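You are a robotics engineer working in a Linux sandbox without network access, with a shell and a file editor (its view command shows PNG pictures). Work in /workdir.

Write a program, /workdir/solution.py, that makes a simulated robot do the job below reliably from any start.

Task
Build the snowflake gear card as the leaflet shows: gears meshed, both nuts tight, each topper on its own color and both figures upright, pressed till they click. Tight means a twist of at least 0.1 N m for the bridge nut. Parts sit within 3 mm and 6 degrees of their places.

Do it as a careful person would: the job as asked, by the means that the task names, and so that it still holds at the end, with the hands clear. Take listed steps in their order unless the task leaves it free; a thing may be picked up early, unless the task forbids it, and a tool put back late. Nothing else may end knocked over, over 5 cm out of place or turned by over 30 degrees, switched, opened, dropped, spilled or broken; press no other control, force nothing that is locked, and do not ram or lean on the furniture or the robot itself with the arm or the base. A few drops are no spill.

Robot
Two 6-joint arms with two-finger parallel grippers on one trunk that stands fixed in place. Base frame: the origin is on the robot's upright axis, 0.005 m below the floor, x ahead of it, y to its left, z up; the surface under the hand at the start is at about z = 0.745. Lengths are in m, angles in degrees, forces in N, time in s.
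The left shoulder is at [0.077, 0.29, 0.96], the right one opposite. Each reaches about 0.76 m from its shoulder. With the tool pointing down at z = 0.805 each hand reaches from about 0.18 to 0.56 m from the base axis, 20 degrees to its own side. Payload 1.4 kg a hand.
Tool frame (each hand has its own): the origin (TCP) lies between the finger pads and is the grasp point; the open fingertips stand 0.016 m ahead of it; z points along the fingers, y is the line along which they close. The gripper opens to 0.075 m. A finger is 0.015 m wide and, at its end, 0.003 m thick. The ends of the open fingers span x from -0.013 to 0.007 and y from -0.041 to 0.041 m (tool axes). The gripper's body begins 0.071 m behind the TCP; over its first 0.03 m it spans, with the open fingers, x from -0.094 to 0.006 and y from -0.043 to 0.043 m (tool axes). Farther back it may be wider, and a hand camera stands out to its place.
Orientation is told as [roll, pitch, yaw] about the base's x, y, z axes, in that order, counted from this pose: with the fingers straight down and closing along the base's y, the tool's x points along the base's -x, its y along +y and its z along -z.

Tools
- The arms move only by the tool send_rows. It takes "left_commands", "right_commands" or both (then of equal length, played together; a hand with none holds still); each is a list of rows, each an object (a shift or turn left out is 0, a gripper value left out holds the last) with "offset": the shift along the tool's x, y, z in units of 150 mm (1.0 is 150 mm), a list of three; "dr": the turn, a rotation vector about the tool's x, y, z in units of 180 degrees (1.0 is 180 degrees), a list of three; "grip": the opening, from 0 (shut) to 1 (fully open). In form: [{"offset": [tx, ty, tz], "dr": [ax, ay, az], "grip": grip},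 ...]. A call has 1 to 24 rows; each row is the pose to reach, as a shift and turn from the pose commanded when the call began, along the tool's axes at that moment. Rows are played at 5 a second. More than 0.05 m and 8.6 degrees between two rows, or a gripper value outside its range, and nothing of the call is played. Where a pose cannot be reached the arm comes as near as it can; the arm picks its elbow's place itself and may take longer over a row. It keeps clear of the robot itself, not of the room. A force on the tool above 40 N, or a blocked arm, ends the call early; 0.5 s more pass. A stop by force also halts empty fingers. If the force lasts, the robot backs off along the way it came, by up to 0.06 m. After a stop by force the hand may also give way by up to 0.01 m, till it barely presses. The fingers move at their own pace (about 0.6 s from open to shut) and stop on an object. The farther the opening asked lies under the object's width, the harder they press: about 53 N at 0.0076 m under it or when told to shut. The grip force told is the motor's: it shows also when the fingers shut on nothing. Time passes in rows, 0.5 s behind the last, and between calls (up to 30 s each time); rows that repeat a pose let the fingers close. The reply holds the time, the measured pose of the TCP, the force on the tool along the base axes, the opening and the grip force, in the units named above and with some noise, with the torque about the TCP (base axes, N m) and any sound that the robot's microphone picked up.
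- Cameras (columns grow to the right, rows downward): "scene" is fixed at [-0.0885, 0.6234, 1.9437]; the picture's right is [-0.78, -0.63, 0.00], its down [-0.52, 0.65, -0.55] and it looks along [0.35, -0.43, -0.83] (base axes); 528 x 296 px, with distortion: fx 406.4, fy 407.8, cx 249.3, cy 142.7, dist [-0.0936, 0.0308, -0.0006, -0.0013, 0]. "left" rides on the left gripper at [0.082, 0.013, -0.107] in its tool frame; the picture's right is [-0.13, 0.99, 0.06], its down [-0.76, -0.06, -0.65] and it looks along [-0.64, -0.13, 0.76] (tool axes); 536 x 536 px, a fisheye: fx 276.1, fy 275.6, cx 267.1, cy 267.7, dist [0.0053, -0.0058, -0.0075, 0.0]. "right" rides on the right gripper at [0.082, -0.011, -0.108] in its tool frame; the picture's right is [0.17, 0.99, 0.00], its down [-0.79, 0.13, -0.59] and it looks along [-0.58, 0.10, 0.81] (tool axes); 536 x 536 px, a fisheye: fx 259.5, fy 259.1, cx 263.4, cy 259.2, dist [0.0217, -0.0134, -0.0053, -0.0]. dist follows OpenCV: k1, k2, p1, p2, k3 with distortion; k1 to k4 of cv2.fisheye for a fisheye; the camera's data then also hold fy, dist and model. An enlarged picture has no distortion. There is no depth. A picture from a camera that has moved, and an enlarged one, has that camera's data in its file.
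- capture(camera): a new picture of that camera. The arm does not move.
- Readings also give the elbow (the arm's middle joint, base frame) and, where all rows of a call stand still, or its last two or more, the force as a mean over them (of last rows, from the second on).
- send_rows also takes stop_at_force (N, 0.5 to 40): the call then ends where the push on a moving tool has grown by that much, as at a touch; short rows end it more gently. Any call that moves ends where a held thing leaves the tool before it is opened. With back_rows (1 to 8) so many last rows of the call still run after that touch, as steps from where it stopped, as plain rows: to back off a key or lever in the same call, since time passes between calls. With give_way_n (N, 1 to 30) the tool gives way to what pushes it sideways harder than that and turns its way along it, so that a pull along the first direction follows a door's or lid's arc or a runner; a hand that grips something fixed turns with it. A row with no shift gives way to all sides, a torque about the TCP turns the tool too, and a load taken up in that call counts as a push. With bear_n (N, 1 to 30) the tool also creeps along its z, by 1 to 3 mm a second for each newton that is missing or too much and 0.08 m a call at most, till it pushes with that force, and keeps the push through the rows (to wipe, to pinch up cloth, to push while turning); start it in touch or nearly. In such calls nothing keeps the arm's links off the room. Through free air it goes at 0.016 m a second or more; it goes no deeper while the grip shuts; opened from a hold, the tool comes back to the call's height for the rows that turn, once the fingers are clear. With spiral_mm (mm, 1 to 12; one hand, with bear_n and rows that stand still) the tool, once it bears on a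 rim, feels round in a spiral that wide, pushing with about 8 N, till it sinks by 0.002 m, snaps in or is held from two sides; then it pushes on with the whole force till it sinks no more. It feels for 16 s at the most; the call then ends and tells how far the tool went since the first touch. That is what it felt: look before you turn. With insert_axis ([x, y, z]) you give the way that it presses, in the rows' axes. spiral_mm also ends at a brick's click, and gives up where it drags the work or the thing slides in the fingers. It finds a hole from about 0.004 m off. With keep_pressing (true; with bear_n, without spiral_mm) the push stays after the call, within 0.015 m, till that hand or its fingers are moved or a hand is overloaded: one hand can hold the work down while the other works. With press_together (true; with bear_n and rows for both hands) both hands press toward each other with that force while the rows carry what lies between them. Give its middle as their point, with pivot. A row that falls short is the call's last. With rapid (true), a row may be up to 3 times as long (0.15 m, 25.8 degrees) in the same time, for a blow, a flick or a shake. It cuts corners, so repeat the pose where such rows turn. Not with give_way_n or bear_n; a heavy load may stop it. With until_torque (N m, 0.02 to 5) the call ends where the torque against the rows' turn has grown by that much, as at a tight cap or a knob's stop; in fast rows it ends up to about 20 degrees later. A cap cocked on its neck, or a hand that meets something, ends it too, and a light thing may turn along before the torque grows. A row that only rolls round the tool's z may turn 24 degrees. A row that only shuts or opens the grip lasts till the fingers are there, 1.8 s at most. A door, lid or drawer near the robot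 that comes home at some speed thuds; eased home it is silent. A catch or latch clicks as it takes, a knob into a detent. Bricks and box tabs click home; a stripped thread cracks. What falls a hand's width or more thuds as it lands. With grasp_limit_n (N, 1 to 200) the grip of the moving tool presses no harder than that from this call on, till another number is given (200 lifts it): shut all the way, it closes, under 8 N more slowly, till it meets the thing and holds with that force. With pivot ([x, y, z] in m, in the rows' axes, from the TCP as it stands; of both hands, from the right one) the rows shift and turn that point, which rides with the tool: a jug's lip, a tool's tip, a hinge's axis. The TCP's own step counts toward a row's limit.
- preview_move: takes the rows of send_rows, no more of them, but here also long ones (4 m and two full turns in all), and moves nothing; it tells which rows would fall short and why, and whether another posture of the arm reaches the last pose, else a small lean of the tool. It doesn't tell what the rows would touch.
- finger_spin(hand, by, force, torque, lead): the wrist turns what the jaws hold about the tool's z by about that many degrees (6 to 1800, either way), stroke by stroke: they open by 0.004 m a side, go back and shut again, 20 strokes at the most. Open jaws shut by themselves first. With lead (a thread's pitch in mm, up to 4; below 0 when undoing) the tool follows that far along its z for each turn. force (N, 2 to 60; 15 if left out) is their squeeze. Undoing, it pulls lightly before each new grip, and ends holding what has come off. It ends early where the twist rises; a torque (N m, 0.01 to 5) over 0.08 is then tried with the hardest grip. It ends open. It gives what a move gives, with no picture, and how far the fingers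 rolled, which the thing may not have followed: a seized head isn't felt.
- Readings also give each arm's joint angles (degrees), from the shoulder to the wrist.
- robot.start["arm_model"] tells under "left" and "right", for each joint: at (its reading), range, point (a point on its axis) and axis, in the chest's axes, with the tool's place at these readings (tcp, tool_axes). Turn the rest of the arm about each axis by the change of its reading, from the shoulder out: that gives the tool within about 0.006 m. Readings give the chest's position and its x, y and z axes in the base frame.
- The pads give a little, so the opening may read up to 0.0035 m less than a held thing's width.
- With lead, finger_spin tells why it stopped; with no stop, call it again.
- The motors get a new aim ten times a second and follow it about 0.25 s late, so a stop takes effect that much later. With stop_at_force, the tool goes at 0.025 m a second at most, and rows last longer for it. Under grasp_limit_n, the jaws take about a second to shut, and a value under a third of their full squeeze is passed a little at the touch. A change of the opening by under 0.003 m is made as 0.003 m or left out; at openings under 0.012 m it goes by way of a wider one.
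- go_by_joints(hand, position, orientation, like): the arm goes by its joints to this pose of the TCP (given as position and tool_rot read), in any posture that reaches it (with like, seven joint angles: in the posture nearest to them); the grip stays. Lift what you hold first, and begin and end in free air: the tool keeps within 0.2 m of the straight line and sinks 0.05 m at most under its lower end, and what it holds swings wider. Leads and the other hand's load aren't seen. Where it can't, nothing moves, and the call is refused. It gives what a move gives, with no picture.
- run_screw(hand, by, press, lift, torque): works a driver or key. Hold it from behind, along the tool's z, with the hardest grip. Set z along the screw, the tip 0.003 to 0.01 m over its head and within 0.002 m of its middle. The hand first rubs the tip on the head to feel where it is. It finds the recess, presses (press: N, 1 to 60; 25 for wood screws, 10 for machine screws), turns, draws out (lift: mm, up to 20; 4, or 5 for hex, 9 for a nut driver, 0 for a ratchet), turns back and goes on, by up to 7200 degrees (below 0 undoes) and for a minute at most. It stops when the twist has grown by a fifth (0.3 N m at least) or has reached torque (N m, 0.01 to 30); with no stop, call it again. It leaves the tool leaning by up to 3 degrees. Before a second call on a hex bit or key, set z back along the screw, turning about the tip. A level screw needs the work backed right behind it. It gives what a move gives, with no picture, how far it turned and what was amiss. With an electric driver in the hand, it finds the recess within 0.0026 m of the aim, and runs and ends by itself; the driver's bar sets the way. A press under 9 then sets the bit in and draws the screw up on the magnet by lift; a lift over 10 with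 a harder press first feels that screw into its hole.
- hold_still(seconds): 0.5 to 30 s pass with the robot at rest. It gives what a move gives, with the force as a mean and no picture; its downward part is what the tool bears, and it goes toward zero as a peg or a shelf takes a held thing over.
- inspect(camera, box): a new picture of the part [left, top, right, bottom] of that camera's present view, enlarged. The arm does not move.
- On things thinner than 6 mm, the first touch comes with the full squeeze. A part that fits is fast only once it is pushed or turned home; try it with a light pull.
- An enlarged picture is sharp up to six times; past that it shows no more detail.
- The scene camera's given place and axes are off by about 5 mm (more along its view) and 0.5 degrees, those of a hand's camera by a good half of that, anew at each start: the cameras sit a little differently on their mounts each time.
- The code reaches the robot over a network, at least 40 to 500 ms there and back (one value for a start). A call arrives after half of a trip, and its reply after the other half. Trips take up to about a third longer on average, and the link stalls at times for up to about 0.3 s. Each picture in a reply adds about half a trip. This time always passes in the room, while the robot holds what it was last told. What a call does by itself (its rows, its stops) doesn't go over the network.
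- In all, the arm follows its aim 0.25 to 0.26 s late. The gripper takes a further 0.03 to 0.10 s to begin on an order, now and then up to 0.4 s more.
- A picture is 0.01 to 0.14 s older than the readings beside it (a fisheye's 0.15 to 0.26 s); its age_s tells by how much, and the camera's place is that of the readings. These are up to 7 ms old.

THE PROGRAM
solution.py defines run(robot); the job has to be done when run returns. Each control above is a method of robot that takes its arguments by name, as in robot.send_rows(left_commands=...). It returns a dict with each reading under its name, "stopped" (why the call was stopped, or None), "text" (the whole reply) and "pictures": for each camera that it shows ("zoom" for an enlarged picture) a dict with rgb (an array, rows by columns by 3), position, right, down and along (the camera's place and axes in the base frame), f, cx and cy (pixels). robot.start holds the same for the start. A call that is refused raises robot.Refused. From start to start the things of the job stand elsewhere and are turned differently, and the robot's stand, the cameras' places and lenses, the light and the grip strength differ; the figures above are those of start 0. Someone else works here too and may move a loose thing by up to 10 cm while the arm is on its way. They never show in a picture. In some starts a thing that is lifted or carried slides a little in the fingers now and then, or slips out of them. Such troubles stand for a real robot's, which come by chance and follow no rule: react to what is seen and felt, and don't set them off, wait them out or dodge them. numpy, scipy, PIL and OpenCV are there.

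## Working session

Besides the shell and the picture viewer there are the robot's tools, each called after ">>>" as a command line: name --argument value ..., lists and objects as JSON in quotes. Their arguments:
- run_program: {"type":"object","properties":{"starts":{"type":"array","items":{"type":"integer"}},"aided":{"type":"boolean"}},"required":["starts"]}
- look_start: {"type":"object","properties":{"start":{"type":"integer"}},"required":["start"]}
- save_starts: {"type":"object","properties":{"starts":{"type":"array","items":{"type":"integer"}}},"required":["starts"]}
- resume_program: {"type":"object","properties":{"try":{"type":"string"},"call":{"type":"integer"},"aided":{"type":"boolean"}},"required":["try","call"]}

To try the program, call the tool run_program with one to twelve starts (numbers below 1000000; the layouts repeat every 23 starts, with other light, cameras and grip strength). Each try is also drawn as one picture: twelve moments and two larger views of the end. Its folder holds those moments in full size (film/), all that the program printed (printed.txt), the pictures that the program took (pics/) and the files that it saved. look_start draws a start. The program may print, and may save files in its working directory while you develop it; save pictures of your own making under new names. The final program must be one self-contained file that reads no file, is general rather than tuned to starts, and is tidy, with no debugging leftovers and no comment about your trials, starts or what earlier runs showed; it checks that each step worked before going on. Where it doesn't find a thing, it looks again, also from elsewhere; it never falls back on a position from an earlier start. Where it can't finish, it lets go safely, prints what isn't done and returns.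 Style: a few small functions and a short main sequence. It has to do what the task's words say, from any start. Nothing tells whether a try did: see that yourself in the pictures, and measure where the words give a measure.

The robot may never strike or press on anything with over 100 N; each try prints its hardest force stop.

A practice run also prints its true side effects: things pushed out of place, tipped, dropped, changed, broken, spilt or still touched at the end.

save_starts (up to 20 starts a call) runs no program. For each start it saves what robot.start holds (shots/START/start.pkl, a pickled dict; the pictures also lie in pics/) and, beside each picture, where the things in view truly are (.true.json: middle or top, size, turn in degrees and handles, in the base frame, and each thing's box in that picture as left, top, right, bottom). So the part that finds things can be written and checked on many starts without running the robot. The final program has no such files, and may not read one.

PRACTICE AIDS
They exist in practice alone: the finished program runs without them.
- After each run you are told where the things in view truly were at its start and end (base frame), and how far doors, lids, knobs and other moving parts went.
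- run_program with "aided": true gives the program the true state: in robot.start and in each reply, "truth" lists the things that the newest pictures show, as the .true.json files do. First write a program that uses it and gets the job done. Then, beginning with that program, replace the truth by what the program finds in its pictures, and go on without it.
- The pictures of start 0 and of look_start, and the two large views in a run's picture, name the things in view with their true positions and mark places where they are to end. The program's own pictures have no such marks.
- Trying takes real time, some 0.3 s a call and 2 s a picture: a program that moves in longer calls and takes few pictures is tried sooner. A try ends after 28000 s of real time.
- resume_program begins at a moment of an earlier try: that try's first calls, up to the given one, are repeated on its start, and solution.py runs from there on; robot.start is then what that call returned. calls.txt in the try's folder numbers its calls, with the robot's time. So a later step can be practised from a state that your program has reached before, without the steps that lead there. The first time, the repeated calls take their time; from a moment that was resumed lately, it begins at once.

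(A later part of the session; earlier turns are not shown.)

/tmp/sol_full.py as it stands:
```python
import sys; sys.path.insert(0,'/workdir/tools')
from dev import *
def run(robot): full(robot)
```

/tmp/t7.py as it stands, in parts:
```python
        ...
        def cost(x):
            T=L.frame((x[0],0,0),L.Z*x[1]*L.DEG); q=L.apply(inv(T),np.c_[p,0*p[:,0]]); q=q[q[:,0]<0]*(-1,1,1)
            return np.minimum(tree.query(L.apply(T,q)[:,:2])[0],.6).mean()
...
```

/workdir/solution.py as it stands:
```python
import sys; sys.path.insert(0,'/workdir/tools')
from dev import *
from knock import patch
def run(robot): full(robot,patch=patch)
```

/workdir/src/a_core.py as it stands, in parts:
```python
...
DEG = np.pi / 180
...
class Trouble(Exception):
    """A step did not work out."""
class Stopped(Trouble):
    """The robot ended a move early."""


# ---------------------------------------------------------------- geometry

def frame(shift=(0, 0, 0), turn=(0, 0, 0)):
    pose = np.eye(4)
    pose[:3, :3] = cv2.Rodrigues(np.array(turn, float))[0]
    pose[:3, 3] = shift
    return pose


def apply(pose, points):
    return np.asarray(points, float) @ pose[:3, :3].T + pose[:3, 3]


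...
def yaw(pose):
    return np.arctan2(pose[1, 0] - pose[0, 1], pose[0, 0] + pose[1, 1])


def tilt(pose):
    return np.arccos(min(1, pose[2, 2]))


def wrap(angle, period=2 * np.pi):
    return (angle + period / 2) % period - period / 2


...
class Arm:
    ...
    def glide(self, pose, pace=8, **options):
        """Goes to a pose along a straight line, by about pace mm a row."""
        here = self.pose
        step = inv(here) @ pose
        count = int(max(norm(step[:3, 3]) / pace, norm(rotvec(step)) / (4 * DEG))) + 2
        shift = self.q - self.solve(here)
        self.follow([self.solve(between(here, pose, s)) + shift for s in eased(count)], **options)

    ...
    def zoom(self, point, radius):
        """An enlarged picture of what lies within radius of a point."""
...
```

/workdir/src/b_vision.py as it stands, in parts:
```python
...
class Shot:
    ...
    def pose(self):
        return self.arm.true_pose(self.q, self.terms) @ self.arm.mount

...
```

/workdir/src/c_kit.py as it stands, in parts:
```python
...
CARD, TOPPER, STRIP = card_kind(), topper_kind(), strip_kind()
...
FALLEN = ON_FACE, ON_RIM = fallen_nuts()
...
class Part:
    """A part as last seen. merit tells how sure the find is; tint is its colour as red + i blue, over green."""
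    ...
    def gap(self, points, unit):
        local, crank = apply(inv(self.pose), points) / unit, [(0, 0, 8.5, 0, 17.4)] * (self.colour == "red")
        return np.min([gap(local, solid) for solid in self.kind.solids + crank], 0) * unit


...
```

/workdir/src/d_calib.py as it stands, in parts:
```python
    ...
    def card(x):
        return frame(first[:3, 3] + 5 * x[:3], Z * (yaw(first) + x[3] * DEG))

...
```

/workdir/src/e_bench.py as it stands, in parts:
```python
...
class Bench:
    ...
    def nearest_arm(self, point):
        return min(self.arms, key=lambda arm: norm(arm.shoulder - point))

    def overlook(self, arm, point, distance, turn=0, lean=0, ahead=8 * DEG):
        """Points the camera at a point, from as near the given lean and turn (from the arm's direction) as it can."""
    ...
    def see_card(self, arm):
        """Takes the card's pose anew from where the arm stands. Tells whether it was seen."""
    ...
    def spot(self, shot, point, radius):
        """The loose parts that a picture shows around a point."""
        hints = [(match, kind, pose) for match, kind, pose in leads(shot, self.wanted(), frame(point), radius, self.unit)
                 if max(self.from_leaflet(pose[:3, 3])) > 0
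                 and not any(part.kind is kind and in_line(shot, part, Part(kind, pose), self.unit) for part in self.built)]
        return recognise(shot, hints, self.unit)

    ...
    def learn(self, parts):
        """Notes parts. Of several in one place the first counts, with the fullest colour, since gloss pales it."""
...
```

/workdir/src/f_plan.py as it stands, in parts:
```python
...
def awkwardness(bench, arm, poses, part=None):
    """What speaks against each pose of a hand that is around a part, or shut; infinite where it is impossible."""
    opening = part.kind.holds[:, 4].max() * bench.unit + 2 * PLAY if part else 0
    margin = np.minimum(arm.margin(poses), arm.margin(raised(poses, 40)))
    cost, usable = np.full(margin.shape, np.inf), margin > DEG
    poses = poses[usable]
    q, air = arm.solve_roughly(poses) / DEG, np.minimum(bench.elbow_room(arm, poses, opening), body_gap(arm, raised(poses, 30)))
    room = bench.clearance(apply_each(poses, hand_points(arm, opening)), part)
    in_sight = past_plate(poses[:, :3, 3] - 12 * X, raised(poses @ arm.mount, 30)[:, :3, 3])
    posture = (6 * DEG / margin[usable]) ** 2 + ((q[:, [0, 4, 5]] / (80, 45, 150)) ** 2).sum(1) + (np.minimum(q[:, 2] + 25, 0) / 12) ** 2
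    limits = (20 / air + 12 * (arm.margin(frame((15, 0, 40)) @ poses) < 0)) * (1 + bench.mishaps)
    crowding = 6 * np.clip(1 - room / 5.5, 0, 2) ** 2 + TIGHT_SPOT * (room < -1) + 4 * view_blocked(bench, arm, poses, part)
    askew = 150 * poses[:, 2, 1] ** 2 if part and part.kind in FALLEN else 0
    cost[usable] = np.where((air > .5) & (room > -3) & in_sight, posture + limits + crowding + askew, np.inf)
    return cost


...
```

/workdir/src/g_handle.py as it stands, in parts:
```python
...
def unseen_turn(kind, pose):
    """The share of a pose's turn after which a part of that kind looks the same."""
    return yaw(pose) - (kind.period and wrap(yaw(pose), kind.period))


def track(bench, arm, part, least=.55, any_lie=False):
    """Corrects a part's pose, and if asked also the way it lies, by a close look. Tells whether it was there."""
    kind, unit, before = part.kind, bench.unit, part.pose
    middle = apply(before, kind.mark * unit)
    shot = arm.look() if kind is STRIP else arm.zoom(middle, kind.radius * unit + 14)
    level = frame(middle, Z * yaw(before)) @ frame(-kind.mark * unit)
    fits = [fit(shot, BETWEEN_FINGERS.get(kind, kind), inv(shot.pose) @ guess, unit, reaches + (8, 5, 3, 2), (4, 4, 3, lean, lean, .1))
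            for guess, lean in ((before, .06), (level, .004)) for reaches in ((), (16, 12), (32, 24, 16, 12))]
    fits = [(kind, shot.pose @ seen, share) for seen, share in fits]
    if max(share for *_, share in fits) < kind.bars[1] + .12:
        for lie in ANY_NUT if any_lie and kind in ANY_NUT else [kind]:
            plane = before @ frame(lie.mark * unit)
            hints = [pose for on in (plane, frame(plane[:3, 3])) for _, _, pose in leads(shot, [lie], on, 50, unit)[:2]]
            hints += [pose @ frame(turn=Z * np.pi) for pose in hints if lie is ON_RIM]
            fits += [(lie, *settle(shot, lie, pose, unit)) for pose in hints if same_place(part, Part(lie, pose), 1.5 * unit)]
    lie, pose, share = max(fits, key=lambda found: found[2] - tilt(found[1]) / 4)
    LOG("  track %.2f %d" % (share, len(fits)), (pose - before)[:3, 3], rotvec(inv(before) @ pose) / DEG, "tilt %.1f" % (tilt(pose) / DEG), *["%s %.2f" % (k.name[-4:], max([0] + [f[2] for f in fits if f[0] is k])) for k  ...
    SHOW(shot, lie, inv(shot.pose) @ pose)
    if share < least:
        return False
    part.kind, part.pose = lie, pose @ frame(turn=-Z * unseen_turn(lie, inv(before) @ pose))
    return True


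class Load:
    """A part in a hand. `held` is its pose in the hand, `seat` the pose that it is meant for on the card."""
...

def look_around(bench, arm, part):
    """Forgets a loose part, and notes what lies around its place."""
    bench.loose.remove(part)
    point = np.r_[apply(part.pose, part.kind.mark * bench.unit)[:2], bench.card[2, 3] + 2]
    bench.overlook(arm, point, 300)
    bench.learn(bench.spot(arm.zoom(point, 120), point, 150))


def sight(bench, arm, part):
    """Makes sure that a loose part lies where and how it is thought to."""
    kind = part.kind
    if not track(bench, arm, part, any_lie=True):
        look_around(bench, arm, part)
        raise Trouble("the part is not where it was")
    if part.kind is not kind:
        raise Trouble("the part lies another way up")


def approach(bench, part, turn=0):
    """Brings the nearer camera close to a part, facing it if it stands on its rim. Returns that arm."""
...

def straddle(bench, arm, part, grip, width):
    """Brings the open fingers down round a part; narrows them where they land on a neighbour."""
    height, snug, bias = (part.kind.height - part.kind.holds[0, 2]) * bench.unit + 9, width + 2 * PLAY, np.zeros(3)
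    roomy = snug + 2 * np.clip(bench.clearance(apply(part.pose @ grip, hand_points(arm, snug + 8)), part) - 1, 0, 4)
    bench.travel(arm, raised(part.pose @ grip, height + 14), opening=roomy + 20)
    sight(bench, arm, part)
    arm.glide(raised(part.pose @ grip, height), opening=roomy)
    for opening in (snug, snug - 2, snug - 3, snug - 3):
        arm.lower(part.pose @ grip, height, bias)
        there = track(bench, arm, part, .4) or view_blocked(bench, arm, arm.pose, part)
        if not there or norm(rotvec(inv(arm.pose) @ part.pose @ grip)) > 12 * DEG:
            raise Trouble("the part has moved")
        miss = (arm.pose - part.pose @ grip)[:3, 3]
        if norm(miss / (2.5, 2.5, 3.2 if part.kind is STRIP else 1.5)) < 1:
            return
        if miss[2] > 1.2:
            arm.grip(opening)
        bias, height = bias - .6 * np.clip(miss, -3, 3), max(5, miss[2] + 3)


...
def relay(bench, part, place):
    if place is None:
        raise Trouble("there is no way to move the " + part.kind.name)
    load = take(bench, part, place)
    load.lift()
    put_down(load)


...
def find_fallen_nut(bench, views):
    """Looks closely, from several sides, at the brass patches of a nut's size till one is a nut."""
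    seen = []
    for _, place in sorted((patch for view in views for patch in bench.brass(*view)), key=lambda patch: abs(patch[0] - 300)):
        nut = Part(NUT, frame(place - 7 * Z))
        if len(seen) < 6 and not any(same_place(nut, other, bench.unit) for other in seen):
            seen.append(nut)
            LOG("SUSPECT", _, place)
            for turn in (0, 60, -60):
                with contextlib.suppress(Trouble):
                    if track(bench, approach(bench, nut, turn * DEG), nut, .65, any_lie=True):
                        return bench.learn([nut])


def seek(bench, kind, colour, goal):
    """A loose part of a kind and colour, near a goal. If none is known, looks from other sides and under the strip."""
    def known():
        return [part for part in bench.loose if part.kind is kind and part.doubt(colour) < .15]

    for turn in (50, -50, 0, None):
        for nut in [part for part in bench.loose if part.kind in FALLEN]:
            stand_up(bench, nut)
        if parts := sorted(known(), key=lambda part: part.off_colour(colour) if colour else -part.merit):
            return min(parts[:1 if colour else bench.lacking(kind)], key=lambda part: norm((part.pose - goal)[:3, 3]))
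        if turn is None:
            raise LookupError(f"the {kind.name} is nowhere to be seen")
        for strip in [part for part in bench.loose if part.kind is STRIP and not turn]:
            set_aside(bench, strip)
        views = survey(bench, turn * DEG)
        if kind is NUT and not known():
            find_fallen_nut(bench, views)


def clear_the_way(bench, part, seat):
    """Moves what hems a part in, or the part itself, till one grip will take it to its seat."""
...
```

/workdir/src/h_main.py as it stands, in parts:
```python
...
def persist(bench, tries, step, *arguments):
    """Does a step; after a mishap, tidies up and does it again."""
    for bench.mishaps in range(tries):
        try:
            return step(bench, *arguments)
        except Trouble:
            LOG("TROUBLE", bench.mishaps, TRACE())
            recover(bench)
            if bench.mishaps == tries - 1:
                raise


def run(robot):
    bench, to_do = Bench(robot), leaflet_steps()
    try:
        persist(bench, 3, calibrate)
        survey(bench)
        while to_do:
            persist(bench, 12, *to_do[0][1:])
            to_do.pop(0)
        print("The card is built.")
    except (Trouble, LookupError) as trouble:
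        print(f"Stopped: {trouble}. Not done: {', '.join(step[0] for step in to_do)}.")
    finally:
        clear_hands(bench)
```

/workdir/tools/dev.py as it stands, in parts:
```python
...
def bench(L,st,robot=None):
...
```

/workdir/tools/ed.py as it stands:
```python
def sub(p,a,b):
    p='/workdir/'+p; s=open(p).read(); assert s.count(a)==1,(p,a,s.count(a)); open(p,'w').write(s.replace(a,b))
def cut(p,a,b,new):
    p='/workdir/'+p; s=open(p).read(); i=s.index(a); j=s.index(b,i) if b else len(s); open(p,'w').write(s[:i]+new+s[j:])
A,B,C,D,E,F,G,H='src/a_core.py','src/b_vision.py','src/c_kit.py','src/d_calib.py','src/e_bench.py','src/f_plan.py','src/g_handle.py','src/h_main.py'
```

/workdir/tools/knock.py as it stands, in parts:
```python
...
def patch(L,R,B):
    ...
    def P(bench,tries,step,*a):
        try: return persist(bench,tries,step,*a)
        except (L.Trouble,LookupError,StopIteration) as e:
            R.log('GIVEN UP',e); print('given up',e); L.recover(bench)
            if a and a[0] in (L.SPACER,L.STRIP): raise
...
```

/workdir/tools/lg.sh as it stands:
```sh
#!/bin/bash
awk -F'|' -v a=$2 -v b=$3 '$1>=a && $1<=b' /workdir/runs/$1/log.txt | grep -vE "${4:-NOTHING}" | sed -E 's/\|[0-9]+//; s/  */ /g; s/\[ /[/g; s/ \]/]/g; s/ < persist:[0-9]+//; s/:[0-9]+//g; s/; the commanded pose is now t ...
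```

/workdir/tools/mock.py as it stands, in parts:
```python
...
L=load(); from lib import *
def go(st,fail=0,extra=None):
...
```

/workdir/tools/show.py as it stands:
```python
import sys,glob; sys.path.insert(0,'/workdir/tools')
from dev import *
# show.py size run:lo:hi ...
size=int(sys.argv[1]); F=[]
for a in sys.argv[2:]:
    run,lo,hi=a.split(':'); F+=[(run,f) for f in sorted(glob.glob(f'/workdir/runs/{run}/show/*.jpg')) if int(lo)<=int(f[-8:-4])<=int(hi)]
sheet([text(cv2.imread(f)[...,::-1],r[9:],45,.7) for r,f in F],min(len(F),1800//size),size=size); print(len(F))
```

View /tmp/m.png

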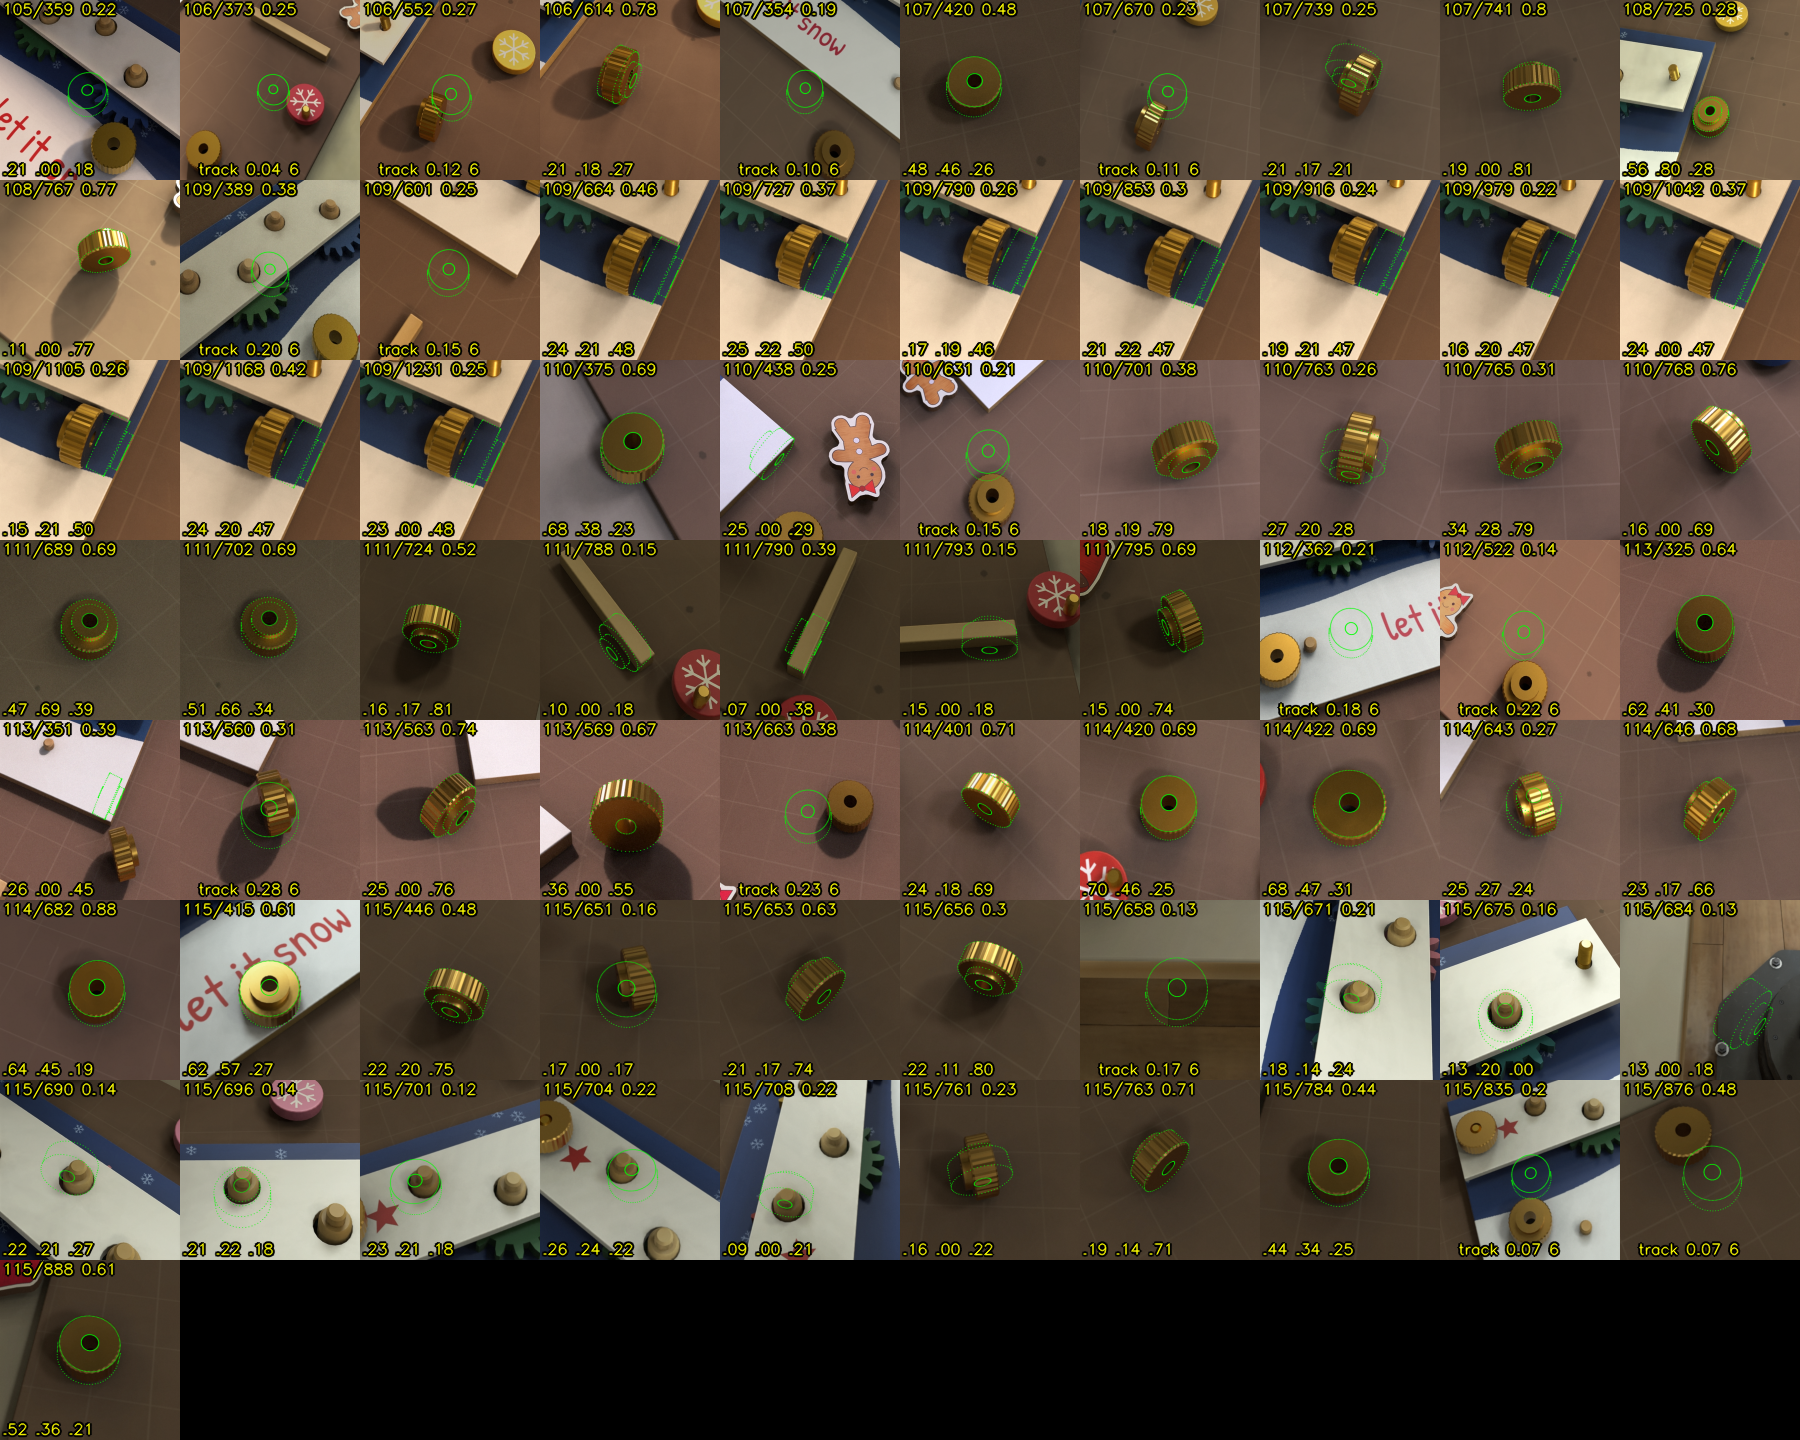

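```bash
cd /workdir; cat > /tmp/e4.py <<'EOF'
import sys; sys.path.insert(0,'/workdir/tools')
from ed import *
sub(G,'''    part.kind, part.pose = lie, pose @ frame(turn=-Z * unseen_turn(lie, inv(before) @ pose))
    return True
''','''    part.kind, part.pose = lie, pose @ frame(turn=-Z * unseen_turn(lie, inv(before) @ pose))
    if lie is not kind:
        raise Trouble("the nut lies another way up")
    return True
''')
cut(G,'def look_around(','def straddle(','''def approach(bench, arm, part, turn):
    """Brings a camera close to a part. The turn counts from the arm's direction, or from facing a nut on its rim."""
    place, lean = part.pose[:3, 3], 10 * DEG + abs(turn) / 4
    if part.kind is ON_RIM:
        turn += .7 * wrap(yaw(part.pose) + np.arctan2(*(place - arm.shoulder)[:2]), np.pi)
    bench.overlook(arm, place, 210 - 15 * (bench.mishaps % 3), turn, lean, 15 * DEG)
    if Part(CARD, bench.card).gap(place, bench.unit) < 40:
        bench.see_card(arm)


def examine(bench, part):
    """Takes a close look at a loose part. If no side shows it, forgets it and notes what lies around its place."""
    arm = bench.nearest_arm(part.pose[:3, 3])
    for turn in (0, 60, -60):
        with contextlib.suppress(Trouble):
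            approach(bench, arm, part, turn * DEG)
        if track(bench, arm, part, any_lie=True):
            return
    bench.loose.remove(part)
    point = np.r_[apply(part.pose, part.kind.mark * bench.unit)[:2], bench.card[2, 3] + 2]
    bench.overlook(arm, point, 300)
    bench.learn(bench.spot(arm.zoom(point, 120), point, 150))
    raise Trouble("the part is not where it was")


''')
sub(G,'''    sight(bench, arm, part)
    arm.glide(''','''    if not track(bench, arm, part, .5, any_lie=True):
        raise Trouble("the part is not where it was")
    arm.glide(''')
sub(G,"there = track(bench, arm, part, .4) or","there = track(bench, arm, part, .4, any_lie=True) or")
cut(G,'''            LOG("SUSPECT", _, place)''','def seek(','''            bench.loose.append(nut)
            LOG("SUSPECT", _, place)
            with contextlib.suppress(Trouble):
                examine(bench, nut)
            if nut in bench.loose:
                return


''')
sub(H,'''        except Trouble:
            LOG("TROUBLE"''','''        except MISHAPS:
            LOG("TROUBLE"''')
sub(H,"except (Trouble, LookupError) as trouble:","except (*MISHAPS, Missing) as trouble:")
sub(G,"raise LookupError(","raise Missing(")
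sub(A,'''    """The robot ended a move early."""

''','''    """The robot ended a move early."""


class Missing(Exception):
    """A part is nowhere to be found."""


MISHAPS = (Trouble, ValueError, IndexError)               # a fit that goes astray may end in a numerical error

''')
EOF
python /tmp/e4.py; sed -i 's/except (L.Trouble,LookupError,StopIteration)/except (*L.MISHAPS,L.Missing,StopIteration)/' tools/knock.py; tools/lg.sh 040_start108 258 296 "  at |card" | head -20; tools/lg.sh 040_start108 340 385 "  at |card" | head -22; python tools/show.py 220 040_start108:262:295 040_start108:348:372
```

```text
259 track 0.86 6 [-0.12 0.08 -2.83] [-0.12 -0.08 -0.09] tilt 0.2
260 FREE True [0.16 0.37 0.12] [-0.11 -0.08 -0.02]
261 === STEP 6 left spacer cpu 53
264 track 0.96 6 [0.17 -0.7 2.53] [0.88 1.93 -0.] tilt 1.0
264 WAY spacer 1.4 inf
264 PICK spacer None 1.4 left lean 20 roll 0 [351.96 299.08 738.48]
266 track 0.93 6 [0.62 -0.95 -0.33] [-0.73 0.3 -0.] tilt 0.2
268 lower 17 [-1. 0.42 -1.67] bias [0. 0. 0.]
269 track 0.22 6 [0.5 -0.1 -0.29] [-0.18 0.08 -0.] tilt 0.0
269 TROUBLE 0 straddle < take < fetch < F < fit_part the part has moved
279 track 0.25 6 [-0.32 0.54 0.87] [-1.7 -0.52 0.] tilt 1.6
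281 TROUBLE 1 sight < examine < clear_the_way < fit_part the part is not where it was
291 track 0.90 6 [1.51 -1.39 2.41] [-0.58 -0.52 -0.] tilt 0.3
291 WAY spacer 1.9 inf
291 PICK spacer None 1.9 left lean 20 roll 0 [423.52 238.78 738.86]
293 track 0.92 6 [-0.4 -1.39 -0.15] [-0.19 0.01 0.] tilt 0.1
295 lower 17 [0.14 -0.18 -0.04] bias [0. 0. 0.]
296 track 0.94 6 [0.74 -0.29 -0.03] [0.35 -0.16 0.] tilt 0.5
341 track 0.84 8 [-0.04 0. 0.07] [-0.07 0.02 0.] tilt 0.1
341 seen [-0.22 -0.83 14.13] [-0.1 -0.14 -0.53]
342 ON after 1 False
344 track 0.77 6 [0.25 -0. -1.36] [0.01 -0.21 -0.] tilt 0.1
345 FREE True [0.27 0.4 0.75] [-0.07 -0.19 0.22]
346 === STEP 8 bridge strip cpu 62
348 track 0.91 8 [1.36 0.1 -0.23] [-0.32 -0.31 -0.02] tilt 0.4
348 WAY strip 18.1 inf
348 PICK strip None 18.1 right lean -20 roll 0 [390.57 -25.78 750.4]
350 track 0.91 8 [-2.08 -1.2 -0.3] [-0. 0.44 -0.23] tilt 0.0
352 lower 16 [0.01 0.45 -0.29] bias [0. 0. 0.]
353 track 0.89 8 [0.08 0.52 -0.05] [0.02 -0. 0.07] tilt 0.0
354 gripped 38.6 of 39.2 [-0.11 -0.01 -1.9]
355 TEXT stopped in row 6 (right hand): the held thing left the tool
357 TROUBLE 0 play < follow < glide < lift < lift < fetch < F < fit_part stopped in row 6 (right hand): the held thing left the tool
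370 track 0.91 7 [2.78 1.44 -28.7] [0.16 -0.39 0.31] tilt 0.3
370 WAY strip 15.8 inf
370 PICK strip None 15.8 right lean -15 roll 0 [391.16 -25.7 749.94]
372 track 0.90 9 [-2.12 -0.76 -0.43] [-0.2 0.19 -0.09] tilt 0.1
374 lower 16 [-1.54 -2.18 -1.92] bias [0. 0. 0.]
375 track 0.86 9 [0.44 0.26 0.53] [0.59 0.05 -0.02] tilt 0.6
376 lower 5 [0.86 1.28 0.41] bias [1.36 1.74 1.5]
11
```

View /tmp/m.png

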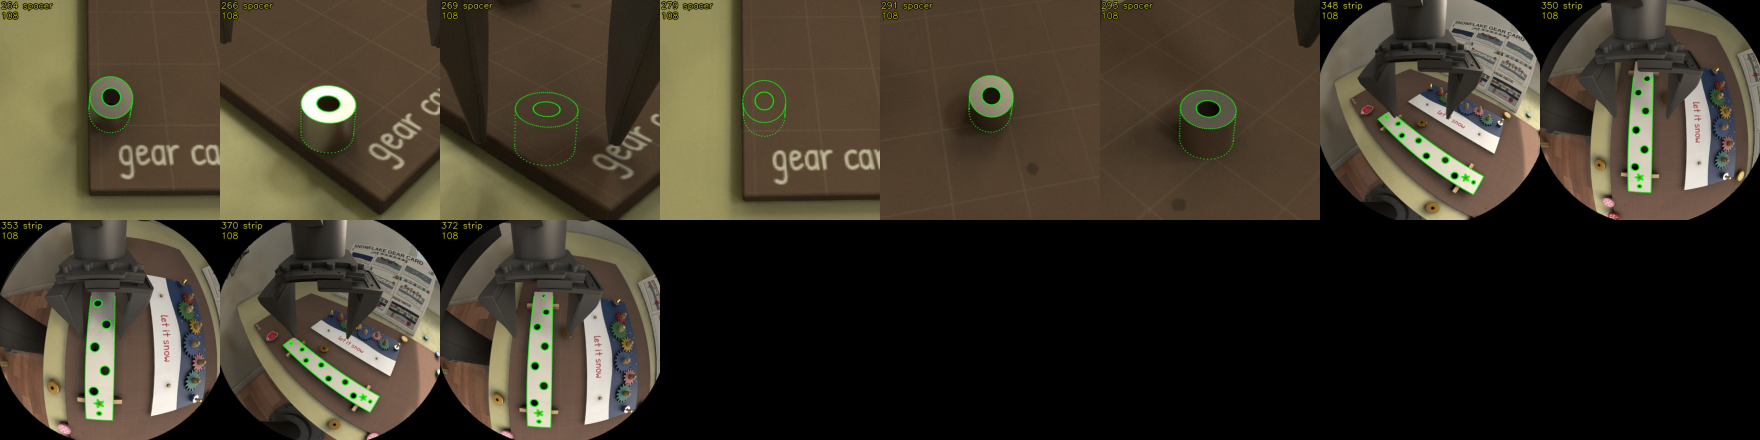

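```bash
cd /workdir; cat > /tmp/m3.py <<'EOF'
import sys; sys.path.insert(0,'/workdir/tools')
from mock import *
def extra(L,B,all_):
    L.LOG=lambda *a:a[0] in('PICK','TIPPING','WAY','TROUBLE') and print(*a)
    p=max(B.loose,key=lambda p:L.tilt(p.pose)); relay=L.relay
    def rl(b,part,place): relay(b,part,place); print('put',place[:3,3],L.tilt(place)/L.DEG,L.tilt(b.working.pose@L.frame(turn=L.Y*np.pi))/L.DEG); part.pose=L.frame(np.r_[place[:2,3],B.board[0][2,3]])
    L.relay=rl; L.clear_the_way(B,p,L.frame(np.r_[L.STUDS[0],12.4]*B.unit))
for s in sys.argv[1:]: go(int(s),0,extra)
EOF
python /tmp/m3.py 104; (python tools/mock.py 0.03 104 98 &  python tools/mock.py 0.03 102 112; wait); python /tmp/m1.py 92 | tail -3
```

```text
WAY nut 31.5 34.0
104 {'t': 5.100000000000001, 'n': 1, 'h': 7.0, 'tw': 0, 'w': np.float64(22.013975799892545)} []
Stopped: the topper is nowhere to be seen. Not done: pink topper, blue topper, yellow topper, green topper, red topper, gingerbread man, mug.
102 {'t': 742.6000000000124, 'n': 322, 'h': 7.0, 'tw': 0, 'w': np.float64(24.605218884583703)} []
The card is built.
112 {'t': 1138.6000000000743, 'n': 464, 'h': 7.0, 'tw': 0, 'w': np.float64(42.5211769201395)} ['the part does not sit ri', 'the part is not in the h']
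The card is built.
104 {'t': 1260.5000000000957, 'n': 485, 'h': 7.0, 'tw': 0, 'w': np.float64(40.11819388368147)} ['the part is not in the h']
The card is built.
98 {'t': 1680.8000000001682, 'n': 660, 'h': 7.0, 'tw': 0, 'w': np.float64(39.068323064414116)} ['the part is not in the h', 'the part is not in the h', 'the part is not where it', 'the part is not in the h', 'the part is not in the h', 'the part is not in the h', 'the part is not in the h', 'the card is not to be se', 'a held thing left', 'a held thing left']
PICK nut on its rim None 2.9 left lean 20 roll 0 [434.45 326.94 755.12]
nut 49.17010235786438
92 {'t': 165.0999999999996, 'n': 49, 'h': 7.0, 'tw': 0, 'w': np.float64(23.35807761245277)} []
```

```bash
cd /workdir; cat > /tmp/e5.py <<'EOF'
import sys; sys.path.insert(0,'/workdir/tools')
from ed import *
sub(F,'''    askew = 150 * poses[:, 2, 1] ** 2 if part and part.kind in FALLEN else 0
''','''    askew = 150 * (np.maximum(poses[:, 2, 0] - .5, 0) ** 2 + poses[:, 2, 1] ** 2 * bool(part and part.kind in FALLEN))
''')
EOF
python /tmp/e5.py; python /tmp/m3.py 104;  python /tmp/m1.py 92 | grep PICK
```

```text
WAY nut 46.8 34.0
PICK nut None 23.0 right lean -55 roll 0 [ 201.59 -419.95  756.46]
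put [440.15 118.99 764.63] 34.00695359925166 37.24976333006355
WAY nut 0.9 inf
104 {'t': 46.4000000000001, 'n': 14, 'h': 7.0, 'tw': 0, 'w': np.float64(22.013975799892545)} []
PICK nut on its face None 9.9 right lean -30 roll 0 [ 376.77 -254.77  752.2 ]
PICK nut on its rim None 0.8 right lean 10 roll 0 [ 475.36 -125.2   755.12]
PICK nut on its rim None 2.9 right lean -10 roll 0 [ 351.89 -209.99  753.44]
PICK nut on its face None 7.0 left lean -25 roll 0 [437.72  42.23 805.55]
PICK nut on its rim None 3.8 right lean -10 roll 0 [361.81  29.75 755.12]
```

```bash
cd /workdir; cat > /tmp/e5.py <<'EOF'
import sys; sys.path.insert(0,'/workdir/tools')
from ed import *
cut(F,'''    askew = 150 * (np.maximum''','    cost[usable] =','''    backward, sideways = poses[:, 2, :2].T
    if part and part.kind in FALLEN:
        askew = 150 * sideways ** 2 + 150 * np.minimum(backward + .6, 0) ** 2
    else:
        askew = 30 * sideways ** 2 + 150 * np.maximum(backward - .5, 0) ** 2
''')
EOF
python /tmp/e5.py; python /tmp/m3.py 104 &  python /tmp/m1.py 92 | grep PICK; wait; cp /tmp/sol_full.py solution.py
```

```text
WAY nut 46.8 35.4
PICK nut None 22.0 right lean -55 roll 0 [ 201.59 -419.95  756.46]
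put [ 375.53 -297.09  764.63] 34.00695359925166 21.020730879677142
WAY nut 1.3 inf
104 {'t': 29.89999999999995, 'n': 11, 'h': 7.0, 'tw': 0, 'w': np.float64(22.013975799892545)} []
PICK nut on its face None 6.8 right lean 35 roll 0 [ 376.77 -254.77  752.2 ]
PICK nut on its rim None 2.8 right lean 20 roll 0 [ 410.33 -242.55  755.12]
PICK nut on its face None 4.5 left lean 35 roll 0 [437.72  42.23 805.55]
PICK nut on its rim None 2.9 left lean 20 roll 0 [434.45 326.94 755.12]
```

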